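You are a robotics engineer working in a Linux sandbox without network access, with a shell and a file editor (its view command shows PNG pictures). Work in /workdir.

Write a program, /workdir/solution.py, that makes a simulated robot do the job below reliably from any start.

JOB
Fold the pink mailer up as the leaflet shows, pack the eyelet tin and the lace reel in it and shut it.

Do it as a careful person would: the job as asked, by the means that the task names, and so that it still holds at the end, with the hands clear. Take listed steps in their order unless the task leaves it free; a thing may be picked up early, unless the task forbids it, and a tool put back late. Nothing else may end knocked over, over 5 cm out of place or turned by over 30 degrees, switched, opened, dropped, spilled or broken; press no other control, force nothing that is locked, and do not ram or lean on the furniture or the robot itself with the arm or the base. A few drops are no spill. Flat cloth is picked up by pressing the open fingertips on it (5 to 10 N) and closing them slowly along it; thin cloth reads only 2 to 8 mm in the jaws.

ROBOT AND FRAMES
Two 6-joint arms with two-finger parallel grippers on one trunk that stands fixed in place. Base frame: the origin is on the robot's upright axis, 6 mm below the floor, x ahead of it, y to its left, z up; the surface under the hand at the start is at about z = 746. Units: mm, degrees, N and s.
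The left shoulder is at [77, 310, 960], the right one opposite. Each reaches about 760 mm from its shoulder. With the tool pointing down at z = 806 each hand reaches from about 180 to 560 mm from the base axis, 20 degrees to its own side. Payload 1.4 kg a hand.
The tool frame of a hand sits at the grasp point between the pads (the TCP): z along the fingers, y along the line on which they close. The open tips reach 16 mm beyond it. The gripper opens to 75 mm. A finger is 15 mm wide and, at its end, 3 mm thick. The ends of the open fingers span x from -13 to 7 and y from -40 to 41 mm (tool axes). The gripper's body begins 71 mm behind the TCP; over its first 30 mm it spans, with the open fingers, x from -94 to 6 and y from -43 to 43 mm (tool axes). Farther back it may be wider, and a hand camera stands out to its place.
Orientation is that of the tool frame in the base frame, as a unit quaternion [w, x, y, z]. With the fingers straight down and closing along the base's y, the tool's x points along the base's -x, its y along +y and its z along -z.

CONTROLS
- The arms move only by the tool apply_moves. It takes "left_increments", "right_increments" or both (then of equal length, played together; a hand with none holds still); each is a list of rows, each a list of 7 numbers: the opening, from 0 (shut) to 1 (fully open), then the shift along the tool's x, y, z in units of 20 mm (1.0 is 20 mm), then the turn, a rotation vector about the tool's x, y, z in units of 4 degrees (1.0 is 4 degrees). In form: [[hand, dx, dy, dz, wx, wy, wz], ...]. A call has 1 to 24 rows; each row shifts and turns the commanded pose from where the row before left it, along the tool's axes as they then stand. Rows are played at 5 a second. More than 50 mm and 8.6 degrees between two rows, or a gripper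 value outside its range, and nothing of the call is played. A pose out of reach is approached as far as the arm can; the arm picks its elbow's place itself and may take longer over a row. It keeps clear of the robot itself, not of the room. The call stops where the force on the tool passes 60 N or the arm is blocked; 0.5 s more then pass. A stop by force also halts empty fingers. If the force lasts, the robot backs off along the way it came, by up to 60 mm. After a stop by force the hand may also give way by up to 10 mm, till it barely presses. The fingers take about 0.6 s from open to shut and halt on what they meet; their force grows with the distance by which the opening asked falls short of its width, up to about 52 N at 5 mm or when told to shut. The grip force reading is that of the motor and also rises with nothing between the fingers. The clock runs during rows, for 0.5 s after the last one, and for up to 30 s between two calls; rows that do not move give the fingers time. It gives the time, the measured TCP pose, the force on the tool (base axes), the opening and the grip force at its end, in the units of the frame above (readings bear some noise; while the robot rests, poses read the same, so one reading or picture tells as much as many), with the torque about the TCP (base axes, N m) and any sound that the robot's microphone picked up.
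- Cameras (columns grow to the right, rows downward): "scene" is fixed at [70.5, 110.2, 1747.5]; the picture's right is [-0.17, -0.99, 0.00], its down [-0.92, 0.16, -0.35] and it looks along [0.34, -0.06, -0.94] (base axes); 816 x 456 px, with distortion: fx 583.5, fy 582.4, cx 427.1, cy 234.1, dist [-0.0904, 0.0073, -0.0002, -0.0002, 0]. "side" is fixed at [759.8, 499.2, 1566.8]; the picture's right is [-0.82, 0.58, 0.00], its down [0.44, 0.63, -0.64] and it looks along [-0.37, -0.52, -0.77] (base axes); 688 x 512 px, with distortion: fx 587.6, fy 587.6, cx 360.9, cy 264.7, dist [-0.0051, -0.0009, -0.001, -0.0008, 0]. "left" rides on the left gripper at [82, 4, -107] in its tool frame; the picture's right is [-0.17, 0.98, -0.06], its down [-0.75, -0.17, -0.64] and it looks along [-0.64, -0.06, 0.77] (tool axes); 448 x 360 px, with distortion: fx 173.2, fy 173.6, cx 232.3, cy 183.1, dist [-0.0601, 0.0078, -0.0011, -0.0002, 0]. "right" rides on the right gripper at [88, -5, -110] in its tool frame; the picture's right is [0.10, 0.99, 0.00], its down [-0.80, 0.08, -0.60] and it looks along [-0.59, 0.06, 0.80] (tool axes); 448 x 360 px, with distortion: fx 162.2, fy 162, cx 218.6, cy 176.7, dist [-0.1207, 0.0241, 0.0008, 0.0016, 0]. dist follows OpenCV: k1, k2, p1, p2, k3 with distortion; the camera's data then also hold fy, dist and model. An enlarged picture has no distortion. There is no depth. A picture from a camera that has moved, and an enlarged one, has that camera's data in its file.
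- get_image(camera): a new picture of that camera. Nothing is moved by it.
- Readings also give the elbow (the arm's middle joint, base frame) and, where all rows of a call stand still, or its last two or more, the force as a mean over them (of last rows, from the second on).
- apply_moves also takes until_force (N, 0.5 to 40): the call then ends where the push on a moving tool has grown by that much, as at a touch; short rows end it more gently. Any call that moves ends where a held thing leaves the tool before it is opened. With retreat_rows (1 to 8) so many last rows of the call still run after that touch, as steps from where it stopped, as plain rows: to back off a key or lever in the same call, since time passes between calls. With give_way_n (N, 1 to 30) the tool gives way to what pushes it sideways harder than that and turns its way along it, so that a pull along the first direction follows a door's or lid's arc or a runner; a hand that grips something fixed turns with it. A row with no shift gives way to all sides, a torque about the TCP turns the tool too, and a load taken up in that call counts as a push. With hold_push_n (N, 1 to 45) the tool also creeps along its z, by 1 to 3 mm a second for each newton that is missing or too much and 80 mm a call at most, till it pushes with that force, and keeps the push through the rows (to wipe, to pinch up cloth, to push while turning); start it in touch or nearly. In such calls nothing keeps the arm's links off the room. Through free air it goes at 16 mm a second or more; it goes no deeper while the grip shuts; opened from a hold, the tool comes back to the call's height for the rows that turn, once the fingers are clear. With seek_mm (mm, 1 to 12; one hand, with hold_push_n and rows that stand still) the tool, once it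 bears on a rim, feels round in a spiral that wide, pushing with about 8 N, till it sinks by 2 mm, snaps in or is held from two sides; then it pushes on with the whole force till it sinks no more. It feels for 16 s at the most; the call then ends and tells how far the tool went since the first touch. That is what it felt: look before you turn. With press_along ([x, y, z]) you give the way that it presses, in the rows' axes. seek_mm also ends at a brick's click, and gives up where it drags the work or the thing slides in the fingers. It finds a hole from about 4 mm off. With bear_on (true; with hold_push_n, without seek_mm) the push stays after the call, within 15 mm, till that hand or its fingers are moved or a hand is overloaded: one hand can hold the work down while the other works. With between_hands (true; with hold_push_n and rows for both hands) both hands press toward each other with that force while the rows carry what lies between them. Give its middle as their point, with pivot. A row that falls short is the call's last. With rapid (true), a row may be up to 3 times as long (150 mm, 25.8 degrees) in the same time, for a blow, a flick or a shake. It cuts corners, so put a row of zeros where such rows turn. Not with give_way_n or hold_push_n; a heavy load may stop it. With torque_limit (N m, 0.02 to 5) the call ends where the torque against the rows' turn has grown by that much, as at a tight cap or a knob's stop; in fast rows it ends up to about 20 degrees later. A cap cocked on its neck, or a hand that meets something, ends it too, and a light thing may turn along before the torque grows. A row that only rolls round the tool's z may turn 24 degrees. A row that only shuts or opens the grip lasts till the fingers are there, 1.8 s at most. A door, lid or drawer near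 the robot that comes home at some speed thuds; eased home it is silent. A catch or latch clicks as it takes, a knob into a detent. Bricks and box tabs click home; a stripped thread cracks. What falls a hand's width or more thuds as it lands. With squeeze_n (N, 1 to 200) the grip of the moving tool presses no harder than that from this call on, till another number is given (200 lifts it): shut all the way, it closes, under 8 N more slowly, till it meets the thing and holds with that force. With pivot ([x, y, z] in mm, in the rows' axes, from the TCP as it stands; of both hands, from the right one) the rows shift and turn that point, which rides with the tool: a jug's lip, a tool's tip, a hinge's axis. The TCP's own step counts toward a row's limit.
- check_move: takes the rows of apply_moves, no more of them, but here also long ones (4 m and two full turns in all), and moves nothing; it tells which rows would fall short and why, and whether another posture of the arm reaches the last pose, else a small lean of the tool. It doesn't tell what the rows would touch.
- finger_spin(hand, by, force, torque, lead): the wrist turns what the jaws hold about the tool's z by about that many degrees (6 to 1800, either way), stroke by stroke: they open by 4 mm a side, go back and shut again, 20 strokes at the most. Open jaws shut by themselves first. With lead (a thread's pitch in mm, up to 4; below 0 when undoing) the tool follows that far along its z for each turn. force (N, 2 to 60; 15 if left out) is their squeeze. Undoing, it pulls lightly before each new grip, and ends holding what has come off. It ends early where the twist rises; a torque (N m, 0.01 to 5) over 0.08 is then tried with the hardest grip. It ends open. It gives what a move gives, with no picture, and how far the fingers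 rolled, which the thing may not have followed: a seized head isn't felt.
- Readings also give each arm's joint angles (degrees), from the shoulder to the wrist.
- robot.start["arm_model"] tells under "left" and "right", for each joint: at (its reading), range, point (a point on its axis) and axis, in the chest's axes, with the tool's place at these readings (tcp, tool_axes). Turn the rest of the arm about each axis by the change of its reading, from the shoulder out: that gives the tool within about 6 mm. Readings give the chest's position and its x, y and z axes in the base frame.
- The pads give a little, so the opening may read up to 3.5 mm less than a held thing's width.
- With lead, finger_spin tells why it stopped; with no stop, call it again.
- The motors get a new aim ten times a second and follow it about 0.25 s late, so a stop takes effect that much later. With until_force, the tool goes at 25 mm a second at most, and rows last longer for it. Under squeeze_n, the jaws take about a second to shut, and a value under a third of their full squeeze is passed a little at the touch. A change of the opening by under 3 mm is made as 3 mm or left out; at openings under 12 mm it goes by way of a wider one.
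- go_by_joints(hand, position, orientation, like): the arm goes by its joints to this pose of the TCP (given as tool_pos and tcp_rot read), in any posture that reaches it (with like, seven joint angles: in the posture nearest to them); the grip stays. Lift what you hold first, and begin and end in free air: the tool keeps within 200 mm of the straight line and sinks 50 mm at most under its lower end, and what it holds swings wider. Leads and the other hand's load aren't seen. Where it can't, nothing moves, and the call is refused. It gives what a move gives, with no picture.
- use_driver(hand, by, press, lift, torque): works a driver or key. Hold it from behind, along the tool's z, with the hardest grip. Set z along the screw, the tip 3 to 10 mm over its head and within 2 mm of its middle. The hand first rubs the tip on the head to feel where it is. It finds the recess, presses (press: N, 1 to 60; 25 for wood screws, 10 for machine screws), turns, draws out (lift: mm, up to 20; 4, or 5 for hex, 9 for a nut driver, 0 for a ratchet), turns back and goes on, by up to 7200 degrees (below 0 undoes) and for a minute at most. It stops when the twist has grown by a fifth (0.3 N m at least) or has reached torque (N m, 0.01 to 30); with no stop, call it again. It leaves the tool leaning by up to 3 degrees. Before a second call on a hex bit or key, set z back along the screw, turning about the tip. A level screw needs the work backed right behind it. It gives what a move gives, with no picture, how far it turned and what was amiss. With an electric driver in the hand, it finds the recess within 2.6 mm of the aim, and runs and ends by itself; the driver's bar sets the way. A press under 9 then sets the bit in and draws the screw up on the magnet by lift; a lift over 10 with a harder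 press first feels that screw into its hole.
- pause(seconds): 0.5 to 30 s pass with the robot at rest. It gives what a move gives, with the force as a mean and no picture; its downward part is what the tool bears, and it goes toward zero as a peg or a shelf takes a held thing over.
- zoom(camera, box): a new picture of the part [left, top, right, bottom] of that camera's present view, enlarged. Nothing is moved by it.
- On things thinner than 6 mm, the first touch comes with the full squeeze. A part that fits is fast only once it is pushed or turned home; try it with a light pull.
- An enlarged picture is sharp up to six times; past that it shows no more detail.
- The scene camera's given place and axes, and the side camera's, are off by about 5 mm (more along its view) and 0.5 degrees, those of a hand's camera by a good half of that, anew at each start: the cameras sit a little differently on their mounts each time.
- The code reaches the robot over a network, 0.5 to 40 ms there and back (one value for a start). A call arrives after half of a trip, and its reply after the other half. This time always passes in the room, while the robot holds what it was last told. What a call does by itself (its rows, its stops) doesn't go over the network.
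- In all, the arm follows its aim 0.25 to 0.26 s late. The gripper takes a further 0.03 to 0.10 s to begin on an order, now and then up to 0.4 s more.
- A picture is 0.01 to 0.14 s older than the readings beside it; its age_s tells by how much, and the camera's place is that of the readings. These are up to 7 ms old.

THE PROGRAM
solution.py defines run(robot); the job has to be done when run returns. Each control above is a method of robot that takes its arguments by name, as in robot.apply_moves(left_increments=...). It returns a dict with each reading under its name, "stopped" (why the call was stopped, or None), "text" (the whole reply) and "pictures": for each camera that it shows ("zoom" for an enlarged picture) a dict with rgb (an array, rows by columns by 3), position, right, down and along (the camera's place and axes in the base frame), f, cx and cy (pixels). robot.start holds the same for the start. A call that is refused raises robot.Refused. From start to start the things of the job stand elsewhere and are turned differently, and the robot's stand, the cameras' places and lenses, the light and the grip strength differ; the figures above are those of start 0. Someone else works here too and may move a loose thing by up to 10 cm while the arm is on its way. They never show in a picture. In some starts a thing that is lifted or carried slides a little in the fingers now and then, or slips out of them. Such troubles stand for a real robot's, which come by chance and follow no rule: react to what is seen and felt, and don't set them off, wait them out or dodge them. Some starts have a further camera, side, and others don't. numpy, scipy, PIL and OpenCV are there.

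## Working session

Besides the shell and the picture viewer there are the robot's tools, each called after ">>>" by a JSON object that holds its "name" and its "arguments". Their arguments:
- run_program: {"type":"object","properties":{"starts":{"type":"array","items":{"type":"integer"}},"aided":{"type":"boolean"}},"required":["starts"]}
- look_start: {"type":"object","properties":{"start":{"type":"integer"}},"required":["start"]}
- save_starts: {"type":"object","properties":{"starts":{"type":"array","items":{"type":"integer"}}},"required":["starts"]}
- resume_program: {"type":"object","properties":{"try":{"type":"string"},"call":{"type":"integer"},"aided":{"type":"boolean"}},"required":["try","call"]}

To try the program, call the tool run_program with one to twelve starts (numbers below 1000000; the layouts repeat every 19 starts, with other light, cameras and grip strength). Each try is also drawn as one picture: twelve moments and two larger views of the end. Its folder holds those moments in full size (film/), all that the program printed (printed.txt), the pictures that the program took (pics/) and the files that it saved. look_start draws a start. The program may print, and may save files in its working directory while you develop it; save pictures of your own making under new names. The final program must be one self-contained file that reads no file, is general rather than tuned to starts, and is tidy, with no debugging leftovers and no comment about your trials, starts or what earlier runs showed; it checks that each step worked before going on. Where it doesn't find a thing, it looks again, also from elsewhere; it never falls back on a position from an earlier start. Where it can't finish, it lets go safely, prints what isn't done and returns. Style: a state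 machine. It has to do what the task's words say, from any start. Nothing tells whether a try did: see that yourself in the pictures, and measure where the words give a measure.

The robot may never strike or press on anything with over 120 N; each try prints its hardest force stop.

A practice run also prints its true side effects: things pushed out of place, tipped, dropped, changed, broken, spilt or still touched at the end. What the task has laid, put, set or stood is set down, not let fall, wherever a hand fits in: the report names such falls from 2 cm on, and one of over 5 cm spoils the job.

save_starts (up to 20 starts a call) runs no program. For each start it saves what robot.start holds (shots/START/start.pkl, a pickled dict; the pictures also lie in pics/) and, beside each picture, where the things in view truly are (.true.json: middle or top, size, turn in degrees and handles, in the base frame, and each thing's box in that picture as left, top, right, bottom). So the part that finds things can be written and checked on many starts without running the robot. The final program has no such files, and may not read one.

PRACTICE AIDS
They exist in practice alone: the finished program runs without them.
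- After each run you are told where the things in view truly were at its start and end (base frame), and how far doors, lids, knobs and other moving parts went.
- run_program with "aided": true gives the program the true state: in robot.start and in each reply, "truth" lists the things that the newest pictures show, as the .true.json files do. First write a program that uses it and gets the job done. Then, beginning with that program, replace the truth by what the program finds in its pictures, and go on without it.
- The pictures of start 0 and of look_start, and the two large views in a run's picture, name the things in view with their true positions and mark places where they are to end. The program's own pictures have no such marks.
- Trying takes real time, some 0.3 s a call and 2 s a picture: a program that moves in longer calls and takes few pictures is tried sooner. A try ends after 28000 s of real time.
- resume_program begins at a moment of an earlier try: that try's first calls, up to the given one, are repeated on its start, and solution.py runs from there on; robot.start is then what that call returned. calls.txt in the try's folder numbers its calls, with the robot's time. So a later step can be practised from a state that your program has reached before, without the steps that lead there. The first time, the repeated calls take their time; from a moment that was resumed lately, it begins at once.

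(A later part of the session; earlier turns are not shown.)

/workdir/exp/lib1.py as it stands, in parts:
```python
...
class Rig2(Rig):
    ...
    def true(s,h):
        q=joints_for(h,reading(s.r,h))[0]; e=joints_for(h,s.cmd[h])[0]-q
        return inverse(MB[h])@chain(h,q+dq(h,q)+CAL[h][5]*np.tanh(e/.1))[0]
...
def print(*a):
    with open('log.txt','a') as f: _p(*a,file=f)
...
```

```bash
cd /workdir && cat src/a_kin.py src/b_card.py exp/lib0.py exp/lib1.py exp/lib2.py
```

```text
import cv2
import numpy as np
from scipy.optimize import least_squares
from scipy.spatial.transform import Rotation

HANDS = ('left', 'right')
SIGN = {'left': 1, 'right': -1}
OTHER = {'left': 'right', 'right': 'left'}
EX, EY, EZ = np.eye(3)
DOWN = np.diag([-1.0, 1.0, -1.0])


# ---------------------------------------------------------------- geometry

def vec(*values):
    return np.array(values, float)


def unit(v):
    v = np.asarray(v, float)
    return v / (np.linalg.norm(v, axis=-1, keepdims=True) + 1e-12)


def turn(degrees):
    """Rotation matrix of a rotation vector given in degrees."""
    return cv2.Rodrigues(np.radians(np.asarray(degrees, float)))[0]


def turn_of(matrix):
    return np.degrees(Rotation.from_matrix(matrix).as_rotvec())


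def frame(rotation=np.eye(3), origin=(0, 0, 0)):
    pose = np.eye(4)
    pose[:3, :3] = rotation
    pose[:3, 3] = origin
    return pose


def inverse(pose):
    return frame(pose[:3, :3].T, -pose[:3, :3].T @ pose[:3, 3])


def apply(pose, points):
    return np.asarray(points, float) @ pose[:3, :3].T + pose[:3, 3]


def about(point, degrees):
    """The motion that turns by a rotation vector about a point."""
    rotation = turn(degrees)
    return frame(rotation, point - rotation @ point)


# ---------------------------------------------------------------- arm kinematics

WRIST = vec(-44, 0, -166.3)
JOINT_LOW = vec(-148, -88, 2, -88, 2, -118)
JOINT_HIGH = vec(173, 118, 175, 88, 178, 118)
JOINT_HOME = vec(0, 0, 90, 0, 90, 0)


def chain(hand, q):
    """Tool pose, joint places and joint axes at the joint angles q."""
    s = SIGN[hand]
    links = [vec(60, 300 * s, 960), vec(20, 0, 0), vec(0, 0, 264), vec(245, 0, 60), vec(74, 0, 0), vec(0, 0, 0)]
    local_axes = [-s * EZ, EY, EY, EY, s * EZ, -s * EX]
    place, rotation, places, axes = np.zeros(3), np.eye(3), [], []
    for link, axis, angle in zip(links, local_axes, q - JOINT_HOME):
        place = place + rotation @ link
        places.append(place)
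        axes.append(rotation @ axis)
        rotation = rotation @ turn(axis * angle)
    rotation = rotation @ np.column_stack([-EZ, EY, EX])
    return frame(rotation, place - rotation @ WRIST), np.array(places), np.array(axes)


def joints_for(hand, pose):
    """Joint angles for a tool pose, and how many degrees they stay inside their limits."""
    s = SIGN[hand]
    wrist = apply(pose, WRIST) - vec(60, 300 * s, 960)
    heading = np.degrees(np.arctan2(wrist[1], wrist[0]))
    tool = turn(-heading * EZ) @ pose[:3, :3]
    pitch = np.arctan2(-tool[2, 2], tool[0, 2])
    swing = np.degrees(np.arcsin(np.clip(tool[1, 2], -1, 1)))
    rest = turn(-swing * EZ) @ turn(-np.degrees(pitch) * EY) @ tool
    roll = np.degrees(np.arctan2(rest[2, 1], rest[1, 1]))
    out = np.hypot(wrist[0], wrist[1]) - 20 - 74 * np.cos(pitch)
    up = wrist[2] + 74 * np.sin(pitch)
    upper, fore, span = 264.0, np.hypot(245, 60), np.hypot(out, up)
    bend = np.arccos(np.clip((span ** 2 - upper ** 2 - fore ** 2) / (2 * upper * fore), -1, 1))
    shoulder = np.degrees(np.arctan2(out, up) - np.arctan2(fore * np.sin(bend), upper + fore * np.cos(bend)))
    elbow = np.degrees(bend + np.arctan2(60, 245))
    q = vec(-s * heading, shoulder, elbow, np.degrees(pitch) - shoulder - elbow + 90, 90 + s * swing, -s * roll)
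    return q, min(np.min(q - JOINT_LOW), np.min(JOINT_HIGH - q), (upper + fore - 8 - span) / 2)


CHEST_FRONT, CHEST_TOP = 150, 835
HAND_BALLS = np.array([(0, 0, 10, 7), (-10, 0, -10, 17), (-22, 0, -35, 28), (-44, 0, -112, 30), (-44, 0, -140, 30),
                       (85, 0, -115, 21), (50, 0, -125, 12), (15, 0, -125, 12)]
                      + [(x, y, -72, 26) for x in (-14, -72) for y in (-21, 21)], float)


def arm_balls(hand, q):
    """Middles and radii of balls that cover the hand, the wrist motors and the forearm."""
    pose, places, axes = chain(hand, q)
    out = SIGN[hand] * axes[4]
    arm = [places[4], places[4] + 40 * out, places[4] + 75 * out, places[3],
           *(places[3] + k * (places[2] - places[3]) for k in (0.2, 0.4, 0.6))]
    return np.vstack([apply(pose, HAND_BALLS[:, :3]), arm]), np.r_[HAND_BALLS[:, 3], 36, 38, 38, 42, 32, 32, 32]


def chest_gap(balls):
    middles, radii = balls
    beyond = middles[:, [0, 2]] - (CHEST_FRONT, CHEST_TOP)
    plate = np.linalg.norm(np.maximum(beyond, 0), axis=1) + np.minimum(beyond.max(1), 0)
    post = np.hypot(middles[:, 0] - 60, abs(middles[:, 1]) - 300) - 50 + np.maximum(middles[:, 2] - 1000, 0)
    return (np.minimum(plate, post) - radii).min()


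def arm_gap(one, other):
    return (np.linalg.norm(one[0][:, None] - other[0], axis=2) - one[1][:, None] - other[1]).min()


# ---------------------------------------------------------------- the mailer

# The mailer's frame: the origin in the middle of its base, x toward the lid, y to the left.
CARD = 3.0


def both_sides(half):
    return half + [(x, -y) for x, y in reversed(half)]


def mailer_panels():
    """For each panel its parent, a point of its crease, the way it runs from there, and its flat outline."""
    notch = [(-110.5 + 11 * np.sin(a), 11 * np.cos(a)) for a in np.radians([0, 35, 70])]
    panels = {
        'base': (None, (0, 0), (1, 0), both_sides([(-49, 78.2), (49, 78.2)])),
        'front': ('base', (-49, 0), (-1, 0), both_sides([(-49, 75), (-110.5, 75)] + notch)),
        'back': ('base', (49, 0), (1, 0), both_sides([(49, 75), (110, 75)])),
        'lid': ('back', (110, 0), (1, 0), both_sides([(110, 67), (205.5, 67)])),
        'flap': ('lid', (205.5, 0), (1, 0),
                 both_sides([(205.5, 62.5), (240, 62.5), (247.8, 61), (254.5, 56.5), (259, 49.8), (260.5, 42)])),
    }
    for side, s in SIGN.items():
        ear = [(52.5, 75), (52.5, 116), (56, 120), (92.5, 120), (107.5, 94.5), (108, 75)]
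        wing = [(112, 67), (113.5, 76), (121, 92), (134, 106), (153, 119.5), (181.5, 119.5), (198.5, 67)]
        for name, parent, crease, outline in [
            ('front ear', 'front', 75, [(-x, y) for x, y in ear]),
            ('back ear', 'back', 75, ear),
            ('wing', 'lid', 67, wing),
            ('outer', 'base', 78.2, [(-50.5, 78.2), (-50.5, 139.2), (50.5, 139.2), (50.5, 78.2)]),
            ('top', side + ' outer', 139.2, [(-46.5, 139.2), (-46.2, 146.2), (46.2, 146.2), (46.5, 139.2)]),
            ('inner', side + ' top', 146.2, [(-46.2, 146.2), (-43.5, 205.5), (43.5, 205.5), (46.2, 146.2)]),
        ]:
            panels[f'{side} {name}'] = (parent, (0, s * crease), (0, s), [(x, s * y) for x, y in outline])
    return {name: (parent, vec(*point, 0), vec(*way, 0), np.array([vec(x, y, 0) for x, y in outline]))
            for name, (parent, point, way, outline) in panels.items()}


PANELS = mailer_panels()


def panel_poses(angles):
    """The motion of each panel from the flat blank at these crease angles."""
    poses = {None: np.eye(4)}
    for name, (parent, point, way, _) in PANELS.items():
        angle = angles.get(name, 0)
        poses[name] = poses[parent] @ about(point, angle * vec(way[1], -way[0], 0)) if angle else poses[parent]
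    return poses

import pickle, time
np.set_printoptions(precision=1,suppress=True,linewidth=200)
def reading(r,h):
    q=r[h+'_tcp_rot']; return frame(Rotation.from_quat([q[1],q[2],q[3],q[0]]).as_matrix(),r[h+'_tool_pos'])
TIP=vec(0,0,16)
def blend(a,b,t):
    R=a[:3,:3]@turn(t*turn_of(a[:3,:3].T@b[:3,:3])); p=(1-t)*apply(a,TIP)+t*apply(b,TIP)
    return frame(R,p-R@TIP)
def tipat(p,R): return frame(R,np.array(p,float)-R@TIP)
class Rig:
    def __init__(s,robot):
        s.robot=robot; s.r=robot.start; s.cmd={h:reading(s.r,h) for h in HANDS}; s.g={h:s.r[h+'_gripper_width']/75 for h in HANDS}; s.log=[]; s.T={}
    def go(s,v=30,w=7,g={},hold=0,opts={},**paths):
        n=max(len(p) for p in paths.values()); rows={h:[] for h in paths}; s.g.update(g)
        for i in range(n):
            k=1
            for h,p in paths.items():
                b=p[min(i,len(p)-1)]; d=inverse(s.cmd[h])@b
                k=max(k,int(np.ceil(np.linalg.norm(d[:3,3])/v)),int(np.ceil(np.linalg.norm(turn_of(d[:3,:3]))/w)))
            for h,p in paths.items():
                a=s.cmd[h]; b=p[min(i,len(p)-1)]
                for j in range(k):
                    c=blend(a,b,(j+1)/k); d=inverse(s.cmd[h])@c; s.cmd[h]=c
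                    rows[h].append([float(np.clip(s.g[h],0,1)),*(d[:3,3]/20),*(turn_of(d[:3,:3])/4)])
        for h in rows: rows[h]+=[[float(np.clip(s.g[h],0,1)),0,0,0,0,0,0]]*hold
        for i in range(0,len(rows[h]),24):
            s.r=s.robot.apply_moves(**{h+'_increments':rows[h][i:i+24] for h in rows},**opts)
            ex=[l for l in s.r['text'].split('\n') if not l.startswith(('t:','left_','right_','chest')) and 'joints allow' not in l]
            if ex: print('TEXT',ex)
            if s.r['stopped']: print('STOPPED',s.r['stopped']); break
        return s.r
    def zoom(s,c,box=None,p=None,half=None):
        k=s.robot.start['pictures'][c]
        if box is None:
            d=np.array(p)-k['position']; z=d@k['along']
            u=k['cx']+k['f']*(d@k['right'])/z; v=k['cy']+k['f']*(d@k['down'])/z; a=half*k['f']/z; box=[u-a,v-a,u+a,v+a]
        r=s.robot.zoom(camera=c,box=[float(b) for b in box]); s.truth(r); return r['pictures']['zoom']
    def pic(s,c):
        r=s.robot.get_image(camera=c); s.truth(r); return r['pictures'][c]
    def truth(s,r):
        s.last={t['name']:t for t in r.get('truth',[])}; s.T.update(s.last)

def grav(h,q):
    T,P,A=chain(h,q)
    pts=[(1,(P[1]+P[2])/2,1.4),(2,(P[2]+P[3])/2,.9),(3,(P[3]+P[4])/2,.46),(4,P[4],.4),(5,apply(T,[-44,0,-90]),.7)]
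    return np.array([sum(np.cross(c-P[j],[0,0,-9.81*m])@A[j] for k,c,m in pts if k>=j)/1000 for j in range(6)])
CAL={'left':np.array([[1.09, -0.59, -0.1, -2.8, 1.04, -1.4], [-0.32, 0.53, -0.91, 7.62, -2.43, 0.08], [0.22, -0.12, -0.09, 0.46, -0.9, -0.58], [-0.0, 0.05, 0.03, 0.38, -0.1, -0.0], [-0.0, -0.02, -0.0, -0.13, 0.14, -0.0], [-0.17, 0.01, 0.02, -0.02, -0.03, -0.06]]),
'right':np.array([[-0.32, -0.12, 0.36, 1.93, 2.66, 1.23], [0.16, 0.85, -0.9, -6.2, -6.67, 0.18], [-0.2, 0.28, 0.32, -2.75, 0.25, -1.99], [0.0, 0.04, 0.03, 0.17, 0.51, -0.0], [0.0, -0.0, 0.01, 0.17, -0.02, 0.0], [-0.19, -0.06, -0.01, -0.03, -0.05, -0.03]])}
M0=frame(turn(EZ*-11),[334,-16,748])
MB={h:M0@frame(turn(CAL[h][1,:3]),CAL[h][1,3:]) for h in HANDS}
def dq(h,q):
    x=CAL[h]; g=grav(h,q); return x[0]+x[3]*g+x[4]*np.tanh(g/.05)
DEAD=vec(.4,.75,.65,.4,.55,.4)
def aim(z,x):
    z=unit(z); x=unit(np.array(x,float)-z*(z@x)); return np.column_stack([x,np.cross(z,x),z])
class Rig2(Rig):
    """poses in the mailer's frame"""
    def __init__(s,robot):
        super().__init__(robot); s.goal={h:s.true(h) for h in HANDS}; s.lead={h:np.zeros(6) for h in HANDS}; s.q={h:joints_for(h,s.cmd[h])[0] for h in HANDS}; s.truth(robot.start); s.n=0; s.pt={h:TIP for h in HANDS}
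    def true(s,h):
        q=joints_for(h,reading(s.r,h))[0]; e=joints_for(h,s.cmd[h])[0]-q
        return inverse(MB[h])@chain(h,q+dq(h,q)+CAL[h][5]*np.tanh(e/.1))[0]
    def tip(s,h): return apply(s.true(h),s.pt[h])
    def at(s,h,p,R): return frame(R,np.array(p,float)-R@s.pt[h])
    def mv(s,v=20,w=5,g={},hold=0,opts={},say=None,F={},**paths):
        n=max(len(p) for p in paths.values()); out={h:[] for h in paths}
        for i in range(n):
            k=1
            for h,p in paths.items():
                d=inverse(s.goal[h])@p[min(i,len(p)-1)]
                k=max(k,int(np.ceil(np.linalg.norm(d[:3,3])/v)),int(np.ceil(np.linalg.norm(turn_of(d[:3,:3]))/w)))
            for h,p in paths.items():
                a=s.goal[h]; b=p[min(i,len(p)-1)]
                for j in range(k):
                    q,m=joints_for(h,MB[h]@blend(a,b,(j+1)/k))
                    if m<0: raise Exception(f'LIMIT {h} {q} {apply(b,TIP)}')
                    q=q-dq(h,q); d=q-s.q[h]; s.q[h]=q; dd=vec(.23,.23,.23,.42,.45,.38)+.055*abs(grav(h,q)); s.lead[h]=np.clip(s.lead[h]+d*8,-dd,dd)
                    T,P,A=chain(h,q); f=np.array(F.get(h,[0,0,0]),float); f=f[min(i,len(f)-1)] if f.ndim>1 else f
                    out[h].append(chain(h,q+s.lead[h]-vec(0,.015,.015,0,0,0)*grav(h,q)+np.degrees((np.cross(apply(T,s.pt[h])-P,MB[h][:3,:3]@f)*A).sum(1)/1000/KP))[0])
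                s.goal[h]=b
        s.go(v=49,w=8.5,g=g,hold=hold,opts=opts,**out)
        if say is not None:
            for h in paths: s.say(h,say)
    def say(s,h,t=''):
        print(t,h[0],'goal',apply(s.goal[h],s.pt[h]),'tip',s.tip(h),'F',np.array(s.r[h+'_contact_force'])@MB[h][:3,:3],'w',s.r[h+'_gripper_width'])
    def look(s,t,p=(0,0,20),half=150,cams=('side',)):
        seen={}
        for c in cams:
            s.zoom(c,p=apply(M0,p),half=half) if c in('scene','side') else s.pic(c)
            seen.update(s.last)
        m=s.T['pink mailer']
        print('==',t,s.r['t'],apply(inverse(M0),m['centre']),m['yaw']+101,m['tilt'],{''.join(w[0] for w in n.split()[2:]):round(v['now']) for n,v in seen.items() if 'now' in v and abs(v['now'])>.4},[l for l in s.r['text'].split('\n') if 'sound' in l or 'hear' in l] or '')

KP=vec(80,80,80,10,10,10)
_p=print
def print(*a):
    with open('log.txt','a') as f: _p(*a,file=f)
def sind(a): return np.sin(np.radians(a))
def cosd(a): return np.cos(np.radians(a))

class Count:
    def __init__(s,robot): s.robot=robot; s.start=robot.start; s.n=0; s.Refused=robot.Refused
    def __getattr__(s,k):
        f=getattr(s.robot,k)
        def g(**kw): s.n+=1; return f(**kw)
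        return g
class Rig3(Rig2):
    def __init__(s,robot):
        super().__init__(Count(robot)); s.B=np.eye(4)
        if RESUME:
            d=pickle.loads(RESUME); s.robot.n=d.pop('n'); s.__dict__.update(d)
    def mark(s,name):
        pickle.dump(dict({k:getattr(s,k) for k in 'cmd goal lead q g pt B T'.split()},n=s.robot.n),open(f'mark_{name}.pkl','wb')); print('MARK',name,s.robot.n)
    def at(s,h,p,R): return s.B@frame(R,np.array(p,float)-R@s.pt[h])
    def say(s,h,t=''):
        I=inverse(s.B); print(t,h[0],'goal',apply(I@s.goal[h],s.pt[h]),'tip',apply(I,s.tip(h)),'F',np.array(s.r[h+'_contact_force'])@MB[h][:3,:3],'w',s.r[h+'_gripper_width'])
    def to(s,h,R,*ps,g=None,F=None,**k):
        s.mv(**{h:[s.at(h,p,R[i] if isinstance(R,list) else R) for i,p in enumerate(ps)]},g={} if g is None else {h:g},F={} if F is None else {h:np.array(F,float)@s.B[:3,:3].T},**k)
    def sync(s):
        m=s.T['pink mailer']; p=apply(inverse(M0),m['centre']); s.B=frame(turn(EZ*(m['yaw']+101)),[p[0],p[1],0])
    def hold(s,h,R,x,y,f=18,z=3):
        s.pt[h]=TIP; s.to(h,R,[x,y,z+7],g=0); s.to(h,R,[x,y,z],v=3)
        s.to(h,R,[x,y,z],[x,y,z],[x,y,z],F=[[0,0,-f/3],[0,0,-f*2/3],[0,0,-f]])
def S(h,t,lean=0):
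    """thin along x, camera outward; tilt t to own side, lean toward the robot"""
    s=SIGN[h]; return turn(-lean*EY)@aim([0,-s*sind(t),-cosd(t)],[0,s,0])
def T(h,t,side=0):
    """thin along y, camera to the robot; tilt t toward robot, side toward own side"""
    s=SIGN[h]; return turn(-s*side*EX)@aim([sind(t),0,-cosd(t)],[-1,0,0])
def _rel(s,h,up=25,f=18):
    T=inverse(s.B)@s.goal[h]; p=apply(T,s.pt[h]); R=T[:3,:3]
    s.to(h,R,p,p,p,p+[0,0,4],p+[0,0,10],p+[0,0,up],F=[[0,0,-f*.6],[0,0,-f*.3],[0,0,0]])
Rig3.release=_rel
def hold(G,h,R,x,y,f=14,g=.4,z=1.5,up=25):
    G.pt[h]=vec(6.5,0,16); G.to(h,R,[x,y,up],[x,y,z+8],g=g); G.to(h,R,[x,y,z+4],[x,y,z+1],*[[x,y,z]]*4,F=[[0,0,0]]*2+[[0,0,-f*k] for k in (.1,.3,.6,1)])
def lift(G,h,name,c,way,L,R,top=35,f=5,roll=.6,res=1.2):
    """c: point on the crease, way: direction of panel"""
    c=vec(*c,0); way=vec(*way,0); ax=np.cross(way,EZ); G.pt[h]=vec(.7,-3*np.sign(R[:,1]@way),16); e=c+L*way
    G.to(h,R,e+8*way+20*EZ,e+8*way+5*EZ,g=0); G.to(h,R,e+5*way-2.5*EZ,e+4*way-2.5*EZ,v=2,F=[-EZ,-6*EZ],say='down'); G.to(h,R,e+3*way-3*EZ,e-way-3*EZ,*[e-2*way-3*EZ]*3,v=2,F=[-2.5*EZ,-2.5*EZ-2*way,-3*EZ-(f+2)*way,-5*EZ-(f+2)*way,-3*EZ-f*way],say='push')
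    now=0; a=0; extra=0
    for k in range(8):
        an=np.linspace(a,min(now+18,top+3),4)[1:]; a=an[-1]
        G.to(h,[turn(ax*roll*min(b,35))@R for b in an],*[c+turn(ax*b)@((L-2)*way-1.5*EZ) for b in an],v=9,F=[turn(ax*b)@(-f*way+(res+extra)*EZ) for b in an])
        d=apply(inverse(G.B),G.tip(h))-c; now=np.degrees(np.arctan2(d[2]+1,d@way)); extra+=.1*(a-now); G.pic(h)
        print(' lift %.0f %.0f r %.1f true'%(a,now,np.hypot(d[2],d@way)),G.last.get('pink mailer '+name,{}).get('now'))
        if now>top-3: break
    G.to(h,[turn(ax*roll*min(a,35))@R]*3+[R],*[c+turn(ax*min(now,top+5))@(k*way) for k in (L,L+3,L+12,L+20)])
```

```bash
cd /workdir && cat exp/e12.py tools/hand.py; ls runs
```

```text
def run(robot):
    G=Rig3(robot); l,r='left','right'
    L=lambda t,c=('right',):G.look(t,(60,-40,30),130,c)
    G.pt[r]=TIP; x=80; RL=S(l,38)
    RR=T(r,0,52); G.pt[r]=vec(0,-13,16); G.to(r,RR,[x,-140,30],[x,-130,4],g=.3); G.to(r,RR,[x,-112,1],v=3,say='under'); L('under')
    G.pt[r]=TIP
    E=lambda th,ph,ps,y=-93,z=0:G.B@panel_poses({'back':th,'right back ear':ph})['right back ear']@tipat([x,y,z],turn(ps*EZ)@T(r,0,90))
    G.mv(right=[E(0,35,0,-105,0),E(0,35,0,-93,0)],v=5,say='in'); G.mv(right=[E(0,35,0)],g={r:5/75},hold=2,say='fork'); L('fork')
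    for an in ((5,10,15,20),(30,40),(50,60,70)):
        G.mv(right=[E(a,35,max(0,a-20)*.65) for a in an],v=6,F={r:[turn(-a*EY)@vec(0,.7,1)*(1+a/20) for a in an]},say='up'); L('up',('right','left'))
    G.mv(right=[E(a,35,max(0,a-20)*.65) for a in (60,50,40,30)],v=9); G.mv(right=[E(30,35,6)]*2+[E(30,35,6,-135)],g={r:.3}); L('out',('right','scene'))
    G.mark('raised')
    W=lambda a,rad,y:[49+rad*cosd(a)+6*sind(a),y,rad*sind(a)-3*cosd(a)]
    if G.T['pink mailer back wall']['now']<15 and hasattr(robot,'finger_spin'): return
    a=G.T.get('pink mailer back wall',{'now':25})['now']
    G.to(r,T(r,0,65),[125,-140,30],[125,-135,22],[120,-62,22]); L('beneath')
    K=[(45,65,-58,70),(60,54,-58,70),(75,52,-58,65),(85,54,-58,60)]
    G.to(r,[T(r,0,k[3]) for k in K],*[W(*k[:3]) for k in K],v=6,say='raise',F=[[-2*sind(k[0]),0,2*cosd(k[0])] for k in K]); L('raise',('right','left'))
    G.to(r,T(r,0,65),W(60,54,-60),W(30,54,-60)); G.release(l,f=14); hold(G,l,RL,0,160,g=.8); L('held',('scene','right')); G.sync()
    RR=T(r,0,55)
    for wait in (0,15,30):
        an=range(40 if not wait else 70,181,10)
        G.to(r,RR,*[W(a,54,-50) for a in an],v=9,say='fold',F=[[-3*sind(a),0,4*cosd(a)] for a in an]); L('fold',('scene','right'))
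        if wait: G.r=G.robot.pause(seconds=wait)
        G.to(r,RR,*[W(a,54,-50) for a in range(180,59,-20)],v=15); L('rel',('right',))
    G.mark('back')
import sys; sys.path.insert(0,'/workdir/src')
from a_kin import *
exec(open('/workdir/src/b_card.py').read())
def hand_points(w,step=5,wrist=True):
    P=[]
    for z in np.r_[np.arange(16,-64,-step),-64]:
        x0=np.interp(-z,[-16,-5,34,46,53],[-5,-13,-50,-70,-93]); t=np.interp(-z,[-16,10,53],[3,6.5,24])
        for x in np.linspace(x0,6.5,int((6.5-x0)/step)+2):
            for s in (1,-1): P+=[(x,s*w/2,z),(x,s*(w/2+t),z)] if x>-52 else [(x,s*min(w/2+8,41),z)]
    for z in (-64,-88):
        for x in np.linspace(-94,7,int(100/step/2)+1):
            for y in np.linspace(-41,41,int(80/step/2)+1): P.append((x,y,z))
    for z in np.arange(-88,-190,-step*2):
        for a in np.arange(0,6.28,.4): P.append((-44+29*np.cos(a),29*np.sin(a),z))
    for d in np.ndindex(2,2,2): P.append(vec(85,0,-115)+(np.array(d)*2-1)*14)
    for t in np.linspace(0,1,8):
        for y in (-12,12): P.append((1-t)*vec(-15,y,-125)+t*vec(75,y,-130))
    return np.array(P,float)
def poly_dist(P,O):
    """distance of points to a slab"""
    a=O[:,:2]; b=np.roll(a,-1,0); p=P[:,None,:2]; t=np.clip(((p-a)*(b-a)).sum(-1)/((b-a)**2).sum(-1),0,1)
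    d=np.linalg.norm(p-a-t[...,None]*(b-a),axis=-1).min(1)
    with np.errstate(all='ignore'): ins=(((a[:,1]>p[...,1])!=(b[:,1]>p[...,1]))&(p[...,0]<(b[:,0]-a[:,0])*(p[...,1]-a[:,1])/(b[:,1]-a[:,1])+a[:,0])).sum(1)%2==1
    return np.hypot(d*~ins,P[:,2])-1.5
_hp={}
def gaps(pose,w,angles,skip=(),tip=8,lim=12):
    if w not in _hp: _hp[w]=hand_points(w,4)
    L=_hp[w]; P=apply(pose,L); o={}; pp=panel_poses(angles)
    for n,(par,_,_,O) in PANELS.items():
        k=L[:,2]<(-30 if n in skip else tip); d=poly_dist(apply(inverse(pp[n]),P[k]),O); 
        if d.min()<lim: o[n]=round(d.min())
    o['low']=round(P[L[:,2]<-45,2].min())
    return o
def reach(h,pose,places=((350,0,0),(430,0,0),(380,80,15),(380,-80,-15))):
    o=[]
    for x,y,a in places:
        q,m=joints_for(h,frame(turn(a*EZ),(x,y,742))@pose); o.append((round(m),round(min(99,chest_gap(arm_balls(h,q))))))
    return o
def sind(a): return np.sin(np.radians(a))
def cosd(a): return np.cos(np.radians(a))
def aim(z,x):
    z=unit(z); x=unit(np.array(x,float)-z*(z@x)); return np.column_stack([x,np.cross(z,x),z])
def S(h,t,lean=0):
    s=SIGN[h]; return turn(-lean*EY)@aim([0,-s*sind(t),-cosd(t)],[0,s,0])
def T(h,t,side=0):
    s=SIGN[h]; return turn(-s*side*EX)@aim([sind(t),0,-cosd(t)],[-1,0,0])
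def at(p,R,pt=(0,0,16)): return frame(R,np.array(p,float)-R@vec(*pt))
002_start0
003_start0
004_start0
004_start17
005_start0
006_start0
007_start0
008_start0
009_start0
010_start0
011_start0
012_start0
013_start0
014_start0
015_start0
016_start0
017_start0
018_start0
019_start0
020_start0
020_start10
020_start3
021_start0
022_start0
023_start0
024_start0
```

View /workdir/start0/pics/000_scene.png

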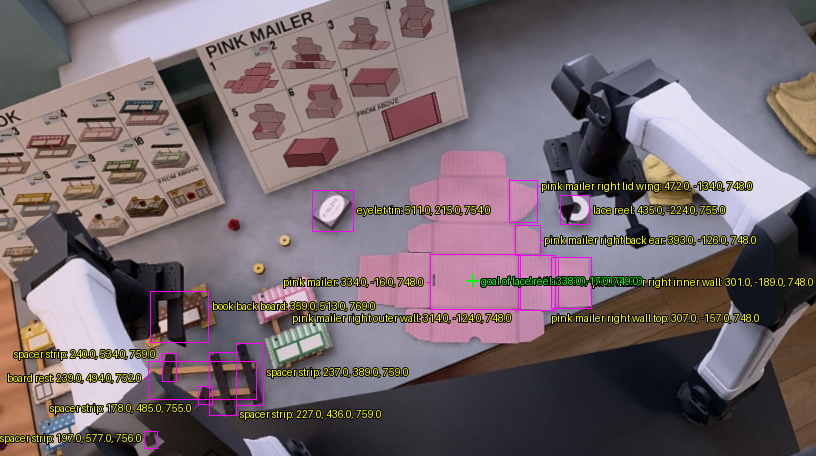

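View /workdir/start0/pics/000_side.png

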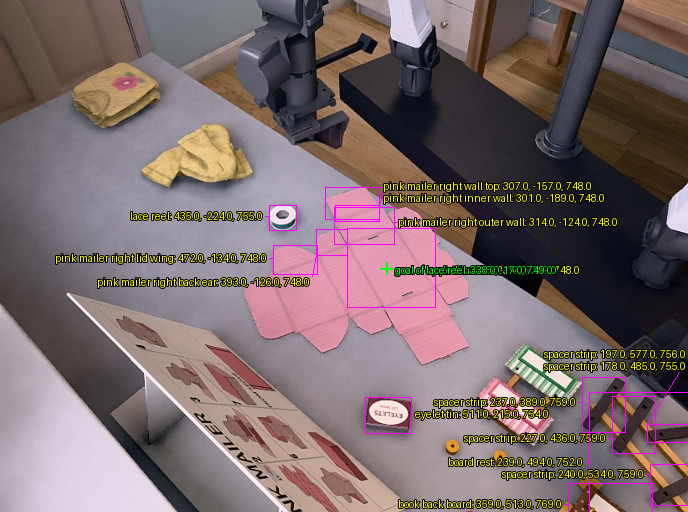

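```bash
cd /workdir && ls runs/024_start0 runs/024_start0/pics runs/002_start0/pics v; cat runs/024_start0/log.txt; python3 -c "
import json;print(json.dumps(json.load(open('shots/0/pics/000_scene.true.json')))[:6000])"; cat tools/mock.py tools/t2.py tools/flatfit.py exp/cal1.py
```

```text
runs/002_start0/pics:
000_left.json
000_left.png
000_right.json
000_right.png
000_scene.json
000_scene.png
000_side.json
000_side.png
001_zoom.json
001_zoom.png
002_zoom.json
002_zoom.png
003_zoom.json
003_zoom.png
004_zoom.json
004_zoom.png
005_zoom.json
005_zoom.png
006_zoom.json
006_zoom.png
007_zoom.json
007_zoom.png
008_zoom.json
008_zoom.png
009_zoom.json
009_zoom.png
010_zoom.json
010_zoom.png
011_zoom.json
011_zoom.png

runs/024_start0:
calls.txt
film
film.png
log.txt
pics
printed.txt
solution.py

runs/024_start0/pics:
024_right.json
024_right.png
028_right.json
028_right.png
031_right.json
031_right.png
034_right.json
034_right.png
035_left.json
035_left.png
037_right.json
037_right.png
038_left.json
038_left.png
040_right.json
040_right.png
041_left.json
041_left.png
045_right.json
045_right.png

v:
004_start0.pkl
004_start17.pkl
all.png
m.png
rect.png
under r goal [  80. -112.    1.] tip [  79.8 -112.3    1.5] F [-1.4 -1.1  1.5] w 22.1
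== under 30.2 [ 0.2 -1.   0. ] 0.0 0 {'rbe': 14} 
in r goal [ 80.  -89.7  10.3] tip [ 81.2 -92.    9.7] F [-1.8 -1.9  2.8] w 22.1
fork r goal [ 80.  -89.7  10.3] tip [ 82.5 -91.   10.4] F [-0.7 -0.6  1.5] w 6.1
== fork 33.2 [ 0.2 -1.   0. ] 0.0 0 {'rbe': 32} 
up r goal [ 74.6 -89.7  20.3] tip [ 76.9 -89.1  21. ] F [ 4.7 -2.3 -5.1] w 5.4
== up 35.1 [2.  0.4 0. ] 3.0 0 {'rbe': 36, 'bw': 17} 
up r goal [ 66.1 -89.7  27.8] tip [ 69.3 -88.4  29.7] F [ 2.4 -1.4 -1.8] w 5.8
== up 37.1 [3.9 0.8 0. ] 5.0 0 {'rbe': 45, 'low': 1, 'lfe': 1, 'bw': 26} 
up r goal [ 49.9 -89.7  32.7] tip [ 55.4 -84.3  39.9] F [ 6.5 -1.1 -1.4] w 8.0
== up 38.9 [3.9 0.8 3. ] 5.0 2 {'rbe': 54, 'low': 2, 'lfe': 2, 'bw': 42} 
TEXT ['stopped in row 6 (right hand): the held thing left the tool; the commanded pose is now the measured one']
STOPPED stopped in row 6 (right hand): the held thing left the tool; the commanded pose is now the measured one
{"time_s": 0.0, "things": [{"name": "pink mailer", "centre": [334.0, -16.0, 748.0], "size": [156.0, 98.0, 3.0], "yaw": -101.0, "tilt": 0, "foot_top_z": [746.0, 749.0], "box": [430, 254, 520, 309]}, {"name": "eyelet tin", "centre": [511.0, 215.0, 754.0], "size": [65.0, 45.0, 16.0], "yaw": -42.0, "tilt": 0, "foot_top_z": [746.0, 763.0], "box": [312, 190, 353, 231]}, {"name": "pink mailer inside", "top": [338.0, -17.0, 749.0], "size": [112.0, 71.0], "yaw": -101.0}, {"name": "lace reel", "centre": [435.0, -224.0, 755.0], "size": [51.0, 48.0, 18.0], "yaw": 5.0, "tilt": 0, "foot_top_z": [746.0, 764.0], "box": [560, 195, 589, 224]}, {"name": "spacer strip", "centre": [227.0, 436.0, 759.0], "size": [105.0, 15.0, 4.0], "yaw": 12.0, "tilt": 0, "foot_top_z": [757.0, 761.0], "box": [209, 352, 236, 415]}, {"name": "board rest", "centre": [239.0, 494.0, 752.0], "size": [52.0, 225.0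, 11.0], "yaw": -6.0, "tilt": 0, "foot_top_z": [746.0, 757.0], "box": [148, 361, 256, 399]}, {"name": "spacer strip", "centre": [240.0, 534.0, 759.0], "size": [105.0, 15.0, 4.0], "yaw": -12.0, "tilt": 0, "foot_top_z": [757.0, 761.0], "box": [162, 353, 176, 381]}, {"name": "spacer strip", "centre": [237.0, 389.0, 759.0], "size": [105.0, 15.0, 4.0], "yaw": 12.0, "tilt": 0, "foot_top_z": [757.0, 761.0], "box": [236, 343, 263, 405]}, {"name": "pink mailer right inner wall", "centre": [301.0, -189.0, 748.0], "handles": [[297.0, -211.0, 748.0]], "moves": "turns", "axis": [-0.98, 0.19, 0.0], "pivot": [307.0, -160.0, 748.0], "now": -0.0, "shut_open": [90.0, 0.0], "box": [555, 257, 591, 308]}, {"name": "pink mailer right wall top", "centre": [307.0, -157.0, 748.0], "moves": "turns", "axis": [-0.98, 0.19, 0.0], "pivot": [308.0, -153.0, 748.0], "now": -0.0, "shut_open": [90.0, 0.0], "box": [551, 257, 558, 308]}, {"name": "spacer strip", "centre": [178.0, 485.0, 755.0], "size": [105.0, 15.0, 4.0], "yaw": -26.0, "tilt": 7, "foot_top_z": [746.0, 763.0], "box": [198, 386, 212, 404]}, {"name": "pink mailer right back ear", "centre": [393.0, -126.0, 748.0], "handles": [[386.0, -140.0, 748.0]], "moves": "turns", "axis": [-0.98, 0.19, 0.0], "pivot": [399.0, -105.0, 748.0], "now": 0.0, "shut_open": [90.0, 0.0], "box": [515, 225, 540, 255]}, {"name": "pink mailer right outer wall", "centre": [314.0, -124.0, 748.0], "moves": "turns", "axis": [-0.98, 0.19, 0.0], "pivot": [320.0, -93.0, 748.0], "now": -0.0, "shut_open": [90.0, 0.0], "box": [518, 255, 555, 310]}, {"name": "book back board", "centre": [359.0, 513.0, 769.0], "size": [105.0, 56.0, 45.0], "yaw": -78.0, "tilt": 0, "foot_top_z": [746.0, 791.0], "box": [150, 291, 208, 342]}, {"name": "spacer strip", "centre": [197.0, 577.0, 756.0], "size":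 [105.0, 15.0, 4.0], "yaw": 12.0, "tilt": 8, "foot_top_z": [746.0, 765.0], "box": [144, 431, 157, 448]}, {"name": "pink mailer right lid wing", "centre": [472.0, -134.0, 748.0], "handles": [[477.0, -157.0, 748.0]], "moves": "turns", "axis": [-0.98, 0.19, 0.0], "pivot": [475.0, -112.0, 748.0], "now": 0.0, "shut_open": [90.0, 0.0], "box": [509, 180, 537, 222]}]}
import sys,pickle,os,json; sys.path.insert(0,'/workdir'); os.chdir('/tmp')
import solution as S, numpy as np
sys.path.insert(0,'/workdir/tools'); from hand import hand_points
from scipy.spatial import cKDTree
from scipy.spatial.transform import Rotation
class R:
    Refused=Exception
    def __init__(s):
        s.start=pickle.load(open('/workdir/shots/0/start.pkl','rb')); s.start['truth']=json.load(open('/workdir/shots/0/pics/000_scene.true.json'))['things']; s.r=dict(s.start); s.T={h:S.reading(s.r,h) for h in S.HANDS}; s.n=0
    def apply_moves(s,**k):
        s.r=dict(s.r); s.n+=1
        for h in S.HANDS:
            for row in k.get(h+'_increments',[]):
                s.T[h]=s.T[h]@S.frame(S.turn(np.array(row[4:])*4),np.array(row[1:4])*20)
                assert S.joints_for(h,s.T[h])[1]>0,(h,S.joints_for(h,s.T[h]))
            q=Rotation.from_matrix(s.T[h][:3,:3]).as_quat(); s.r[h+'_tcp_rot']=[q[3],*q[:3]]; s.r[h+'_tool_pos']=s.T[h][:3,3]
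        return s.r
    def check_move(s,**k): return s.r
    def pause(s,**k): return s.r
    def get_image(s,**k): return s.r
    def zoom(s,camera,box): return dict(s.r,pictures={'zoom':s.start['pictures'][camera]})
_mv=S.Rig2.mv
def mv(s,**k):
    import traceback
    old=dict(s.goal); _mv(s,**k); n=max(len(k.get(h,[])) for h in S.HANDS); worst={}
    for i in range(n):
        new={h:k[h][min(i,len(k[h])-1)] if h in k else old[h] for h in S.HANDS}
        for t in ((.33,.66,1) if n<6 else (1,)):
            L={h:hand_points(s.g[h]*75,8) for h in S.HANDS}; P={h:S.apply(S.blend(old[h],new[h],t),L[h]) for h in S.HANDS}
            m={'hands':S.arm_gap(*[S.arm_balls(h,S.joints_for(h,S.MB[h]@S.blend(old[h],new[h],t))[0]) for h in S.HANDS])-12}
            for h in S.HANDS:
                W=S.apply(S.MB[h],P[h]); m['block '+h]=np.maximum(W[:,0]-168,W[:,2]-858).min(); m['table '+h]=P[h][L[h][:,2]<-20,2].min()-8
            for a in m: worst[a]=min(worst.get(a,99),m[a])
        old=new
    w={a:round(v) for a,v in worst.items() if v<0}
    if w: print('WARN',w,[f.line[:70] for f in traceback.extract_stack() if f.name not in('mv','to','<module>')][-1:])
S.Rig2.mv=mv
r=R()
if S.RESUME: r.T=dict(pickle.loads(S.RESUME)["cmd"])
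S.run(r); print('mock ok',r.n)
from flatfit import *
np.set_printoptions(precision=2)
def grav(h,q):
    T,P,A=chain(h,q)
    pts=[(1,(P[1]+P[2])/2,1.4),(2,(P[2]+P[3])/2,.9),(3,(P[3]+P[4])/2,.46),(4,P[4],.4),(5,apply(T,[-44,0,-90]),.7)]
    return np.array([sum(np.cross(c-P[j],[0,0,-9.81*m])@A[j] for k,c,m in pts if k>=j)/1000 for j in range(6)])
for run in ('004_start0','004_start17'):
  D=pickle.load(open(f'v/{run}.pkl','rb'))
  m=D['truth']['pink mailer']; M0=frame(turn(EZ*(m['yaw']+90)),m['centre'])
  for h in HANDS:
    ds=[d for d in D['data'] if d['h']==h and d.get('ok')]
    for d in ds: d['qq']=joints_for(h,reading(d['r'],h))[0]; d['g']=grav(h,d['qq']); d['e']=joints_for(h,d['cmd'])[0]-d['qq']
    X=ds[0]['X']
    for name,mask in [('off',[1,1,0,0,0,0]),('off+cam',[1,1,1,0,0,0]),('+grav',[1,1,1,1,0,0]),('+sgn',[1,1,1,1,1,0]),('+lag',[1,1,1,1,1,1])]:
        def f(x,full=False):
            x=x.reshape(6,6)*np.array(mask)[:,None]; M=M0@frame(turn(x[1,:3]),x[1,3:]); Xc=X@frame(turn(x[2,:3]),x[2,3:]); o=[]
            for d in ds:
                T=chain(h,d['qq']+x[0]+x[3]*d['g']+x[4]*np.tanh(d['g']/.05)+x[5]*np.tanh(d['e']/.1))[0]
                E=inverse(T)@M@d['camM']@inverse(Xc); o.append(np.r_[T[:3,:3]@E[:3,3],turn_of(E[:3,:3])*3])
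            if full: return np.array(o)
            return np.r_[np.ravel(o),(x/np.array([[3]*6,[.1,.1,1,3,3,1],[.3]*3+[3]*3,[.5]*6,[.5]*6,[.5]*6])).ravel()*.5]
        r=least_squares(f,np.zeros(36),loss='soft_l1'); e=f(r.x,True)
        print(run,h,len(ds),name,'med',np.median(abs(e),0),'max',abs(e).max(0)[:3])
        if name in('+lag','off+cam'): print(r.x.reshape(6,6)[:sum(mask)].round(2).tolist())
import sys,pickle; sys.path.insert(0,'/workdir/src'); sys.path.insert(0,'/workdir/tools')
from a_kin import *
from scipy.ndimage import map_coordinates, gaussian_filter
np.set_printoptions(precision=1,suppress=True,linewidth=200)
def reading(r,h):
    q=r[h+'_tcp_rot']; return frame(Rotation.from_quat([q[1],q[2],q[3],q[0]]).as_matrix(),r[h+'_tool_pos'])
def campose(c):
    R=np.column_stack([c['right'],c['down'],c['along']]); U,_,V=np.linalg.svd(R); return frame(U@V,c['position'])
def proj(c,P):
    x=P[...,0]/P[...,2]; y=P[...,1]/P[...,2]
    if 'dist' in c:
        k1,k2,p1,p2,k3=c['dist']; r=x*x+y*y; g=1+k1*r+k2*r*r+k3*r**3
        x,y=x*g+2*p1*x*y+p2*(r+2*x*x),y*g+p1*(r+2*y*y)+2*p2*x*y
    return np.stack([c['cx']+c['f']*x,c['cy']+c.get('fy',c['f'])*y],-1)
HALF=[(-110.5,11),(-110.5,75),(-108,75),(-107.5,94.5),(-92.5,120),(-56,120),(-52.5,116),None,(-50.5,122),(-50.5,140),(-46.5,140),(-43.5,205.5),(-10,205.5),None,(10,205.5),(43.5,205.5),(46.5,140),(50.5,140),(50.5,122),None,(52.5,116),(56,120),(92.5,120),(107.5,94.5),None,(121,92),(134,106),(153,119.5),(181.5,119.5),(198.5,67),(205.5,67),(205.5,62.5),(240,62.5),(247.8,61),(254.5,56.5),(259,49.8),(260.5,42),(260.5,0)]
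def samples(step=3):
    P=[];N=[];I=[]
    for i,(a,b) in enumerate(zip(HALF,HALF[1:])):
        if a is None or b is None: continue
        a=vec(*a,0);b=vec(*b,0);L=np.linalg.norm(b-a)
        if L<6: continue
        d=(b-a)/L;n=vec(-d[1],d[0],0)
        for t in np.arange(2,L-1.9,step):
            for s in (1,-1): P.append((a+t*d)*[1,s,1]);N.append(n*[1,s,1]);I.append((i,t/L))
    return np.array(P),np.array(N),np.array(I)
def pinkness(rgb):
    f=gaussian_filter(rgb.astype('f4'),(.7,.7,0)); return (f[...,0]-f[...,1])+0.6*np.minimum(f[...,2]-f[...,1],0)*2
def fit(c,T,ranges=(25,15,8,4,3,3),step=3):
    P0,N,I=samples(step); pk=pinkness(c['rgb']); lum=c['rgb'].astype('f4').mean(-1); H,W=pk.shape
    for rg in ranges:
        eye=inverse(T)[:3,3]; P=P0+[0,0,1.5]
        C=apply(T,P); u=proj(c,C); 
        t=unit(proj(c,apply(T,P+np.cross(N,EZ)))-u); n=np.stack([-t[:,1],t[:,0]],-1); n*=np.sign(((proj(c,apply(T,P+N))-u)*n).sum(-1))[:,None]
        s=np.arange(-rg-3,rg+3.01,.25); S=u[:,None]+n[:,None]*s[:,None]
        ok=(C[:,2]>20)&(np.hypot(C[:,0],C[:,1])<1.5*C[:,2])&(S[...,0].min(1)>0)&(S[...,0].max(1)<W-1)&(S[...,1].min(1)>0)&(S[...,1].max(1)<H-1)
        v=map_coordinates(pk,[S[...,1],S[...,0]],order=1); l=map_coordinates(lum,[S[...,1],S[...,0]],order=1)
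        g=-gaussian_filter(v,(0,2),order=(0,1))[:,12:-12]; j=g.argmax(1); ar=np.arange(len(j))
        ok&=(v[ar,j]-v[ar,j+24]>20)&(l[ar,j+24]>60)&(v[ar,j]>25)
        tgt=u+n*s[j+12][:,None]
        f=lambda x:((proj(c,apply(T@frame(turn(x[:3]),x[3:]),P[ok]))-tgt[ok])*n[ok]).sum(-1)
        if ok.sum()<20: return None
        r=least_squares(f,np.zeros(6),loss='cauchy',f_scale=max(.5,rg/6)); T=T@frame(turn(r.x[:3]),r.x[3:])
    sc=((proj(c,apply(T,P+N))-proj(c,apply(T,P)))*n).sum(-1)
    return T,r.fun,ok,-r.fun/sc[ok],I[ok],((eye-P)*N).sum(-1)[ok]/np.linalg.norm(eye-P,axis=1)[ok]
def draw(c,T,k=2):
    im=cv2.resize(c['rgb'],None,fx=k,fy=k,interpolation=cv2.INTER_CUBIC); P=samples()[0]+[0,0,1.5]; C=apply(T,P); C=C[C[:,2]>10]
    for u in proj(c,C):
        if abs(u).max()<5000: cv2.circle(im,(int((u[0]+.5)*k),int((u[1]+.5)*k)),1,(0,255,0),-1)
    return im
def run(robot):
    G=Rig(robot); G.truth(robot.start); m=G.T['pink mailer']; M=frame(turn(EZ*(m['yaw']+90)),m['centre'])
    rng=np.random.default_rng(1); data=[]
    park={h:tipat([230,430*SIGN[h],930],DOWN) for h in HANDS}
    G.go(left=[park['left']],right=[park['right']],g=dict(left=0,right=0))
    fixed=[G.zoom(c,p=apply(M,[70,0,0]),half=210) for c in ('scene','side')]
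    if abs(m['centre'][0]-334)<2:
        for p in [(0,150),(0,-150),(-70,60),(-70,-60),(80,60),(80,-60),(160,60),(160,-60),(230,0)]:
            fixed.append(G.zoom('scene',p=apply(M,[*p,0]),half=60))
    for h in HANDS:
        k=0
        while k<22:
            p=apply(M,[rng.uniform(-40,120),rng.uniform(-60,130)*SIGN[h],rng.uniform(40,130)])
            R=turn([SIGN[h]*rng.uniform(-55,10),rng.uniform(-35,20),0])@turn(EZ*(rng.uniform(-110,40)*SIGN[h]))@DOWN
            T=tipat(p,R)
            if min(joints_for(h,blend(G.cmd[h],T,t))[1] for t in (.25,.5,.75,1))<5: continue
            k+=1; r=G.go(**{h:[T]},g={h:(k%3)/2},hold=2)
            data.append(dict(h=h,cmd=T,r={a:b for a,b in r.items() if a!='truth'},pic=G.pic(h)))
            if k<4: print(joints_for(h,reading(r,h))[0],r[h+'_joint angles'])
            if k<4: data[-1]['z']=G.zoom(h,box=[150,110,300,230])
            if k<9: data[-1]['fixed']=[G.zoom(c,p=apply(T,[-20,0,-30]),half=90) for c in ('scene','side')]
        G.go(**{h:[park[h]]})
    pickle.dump(dict(data=data,fixed=fixed,truth=G.T),open('cal.pkl','wb'))
```

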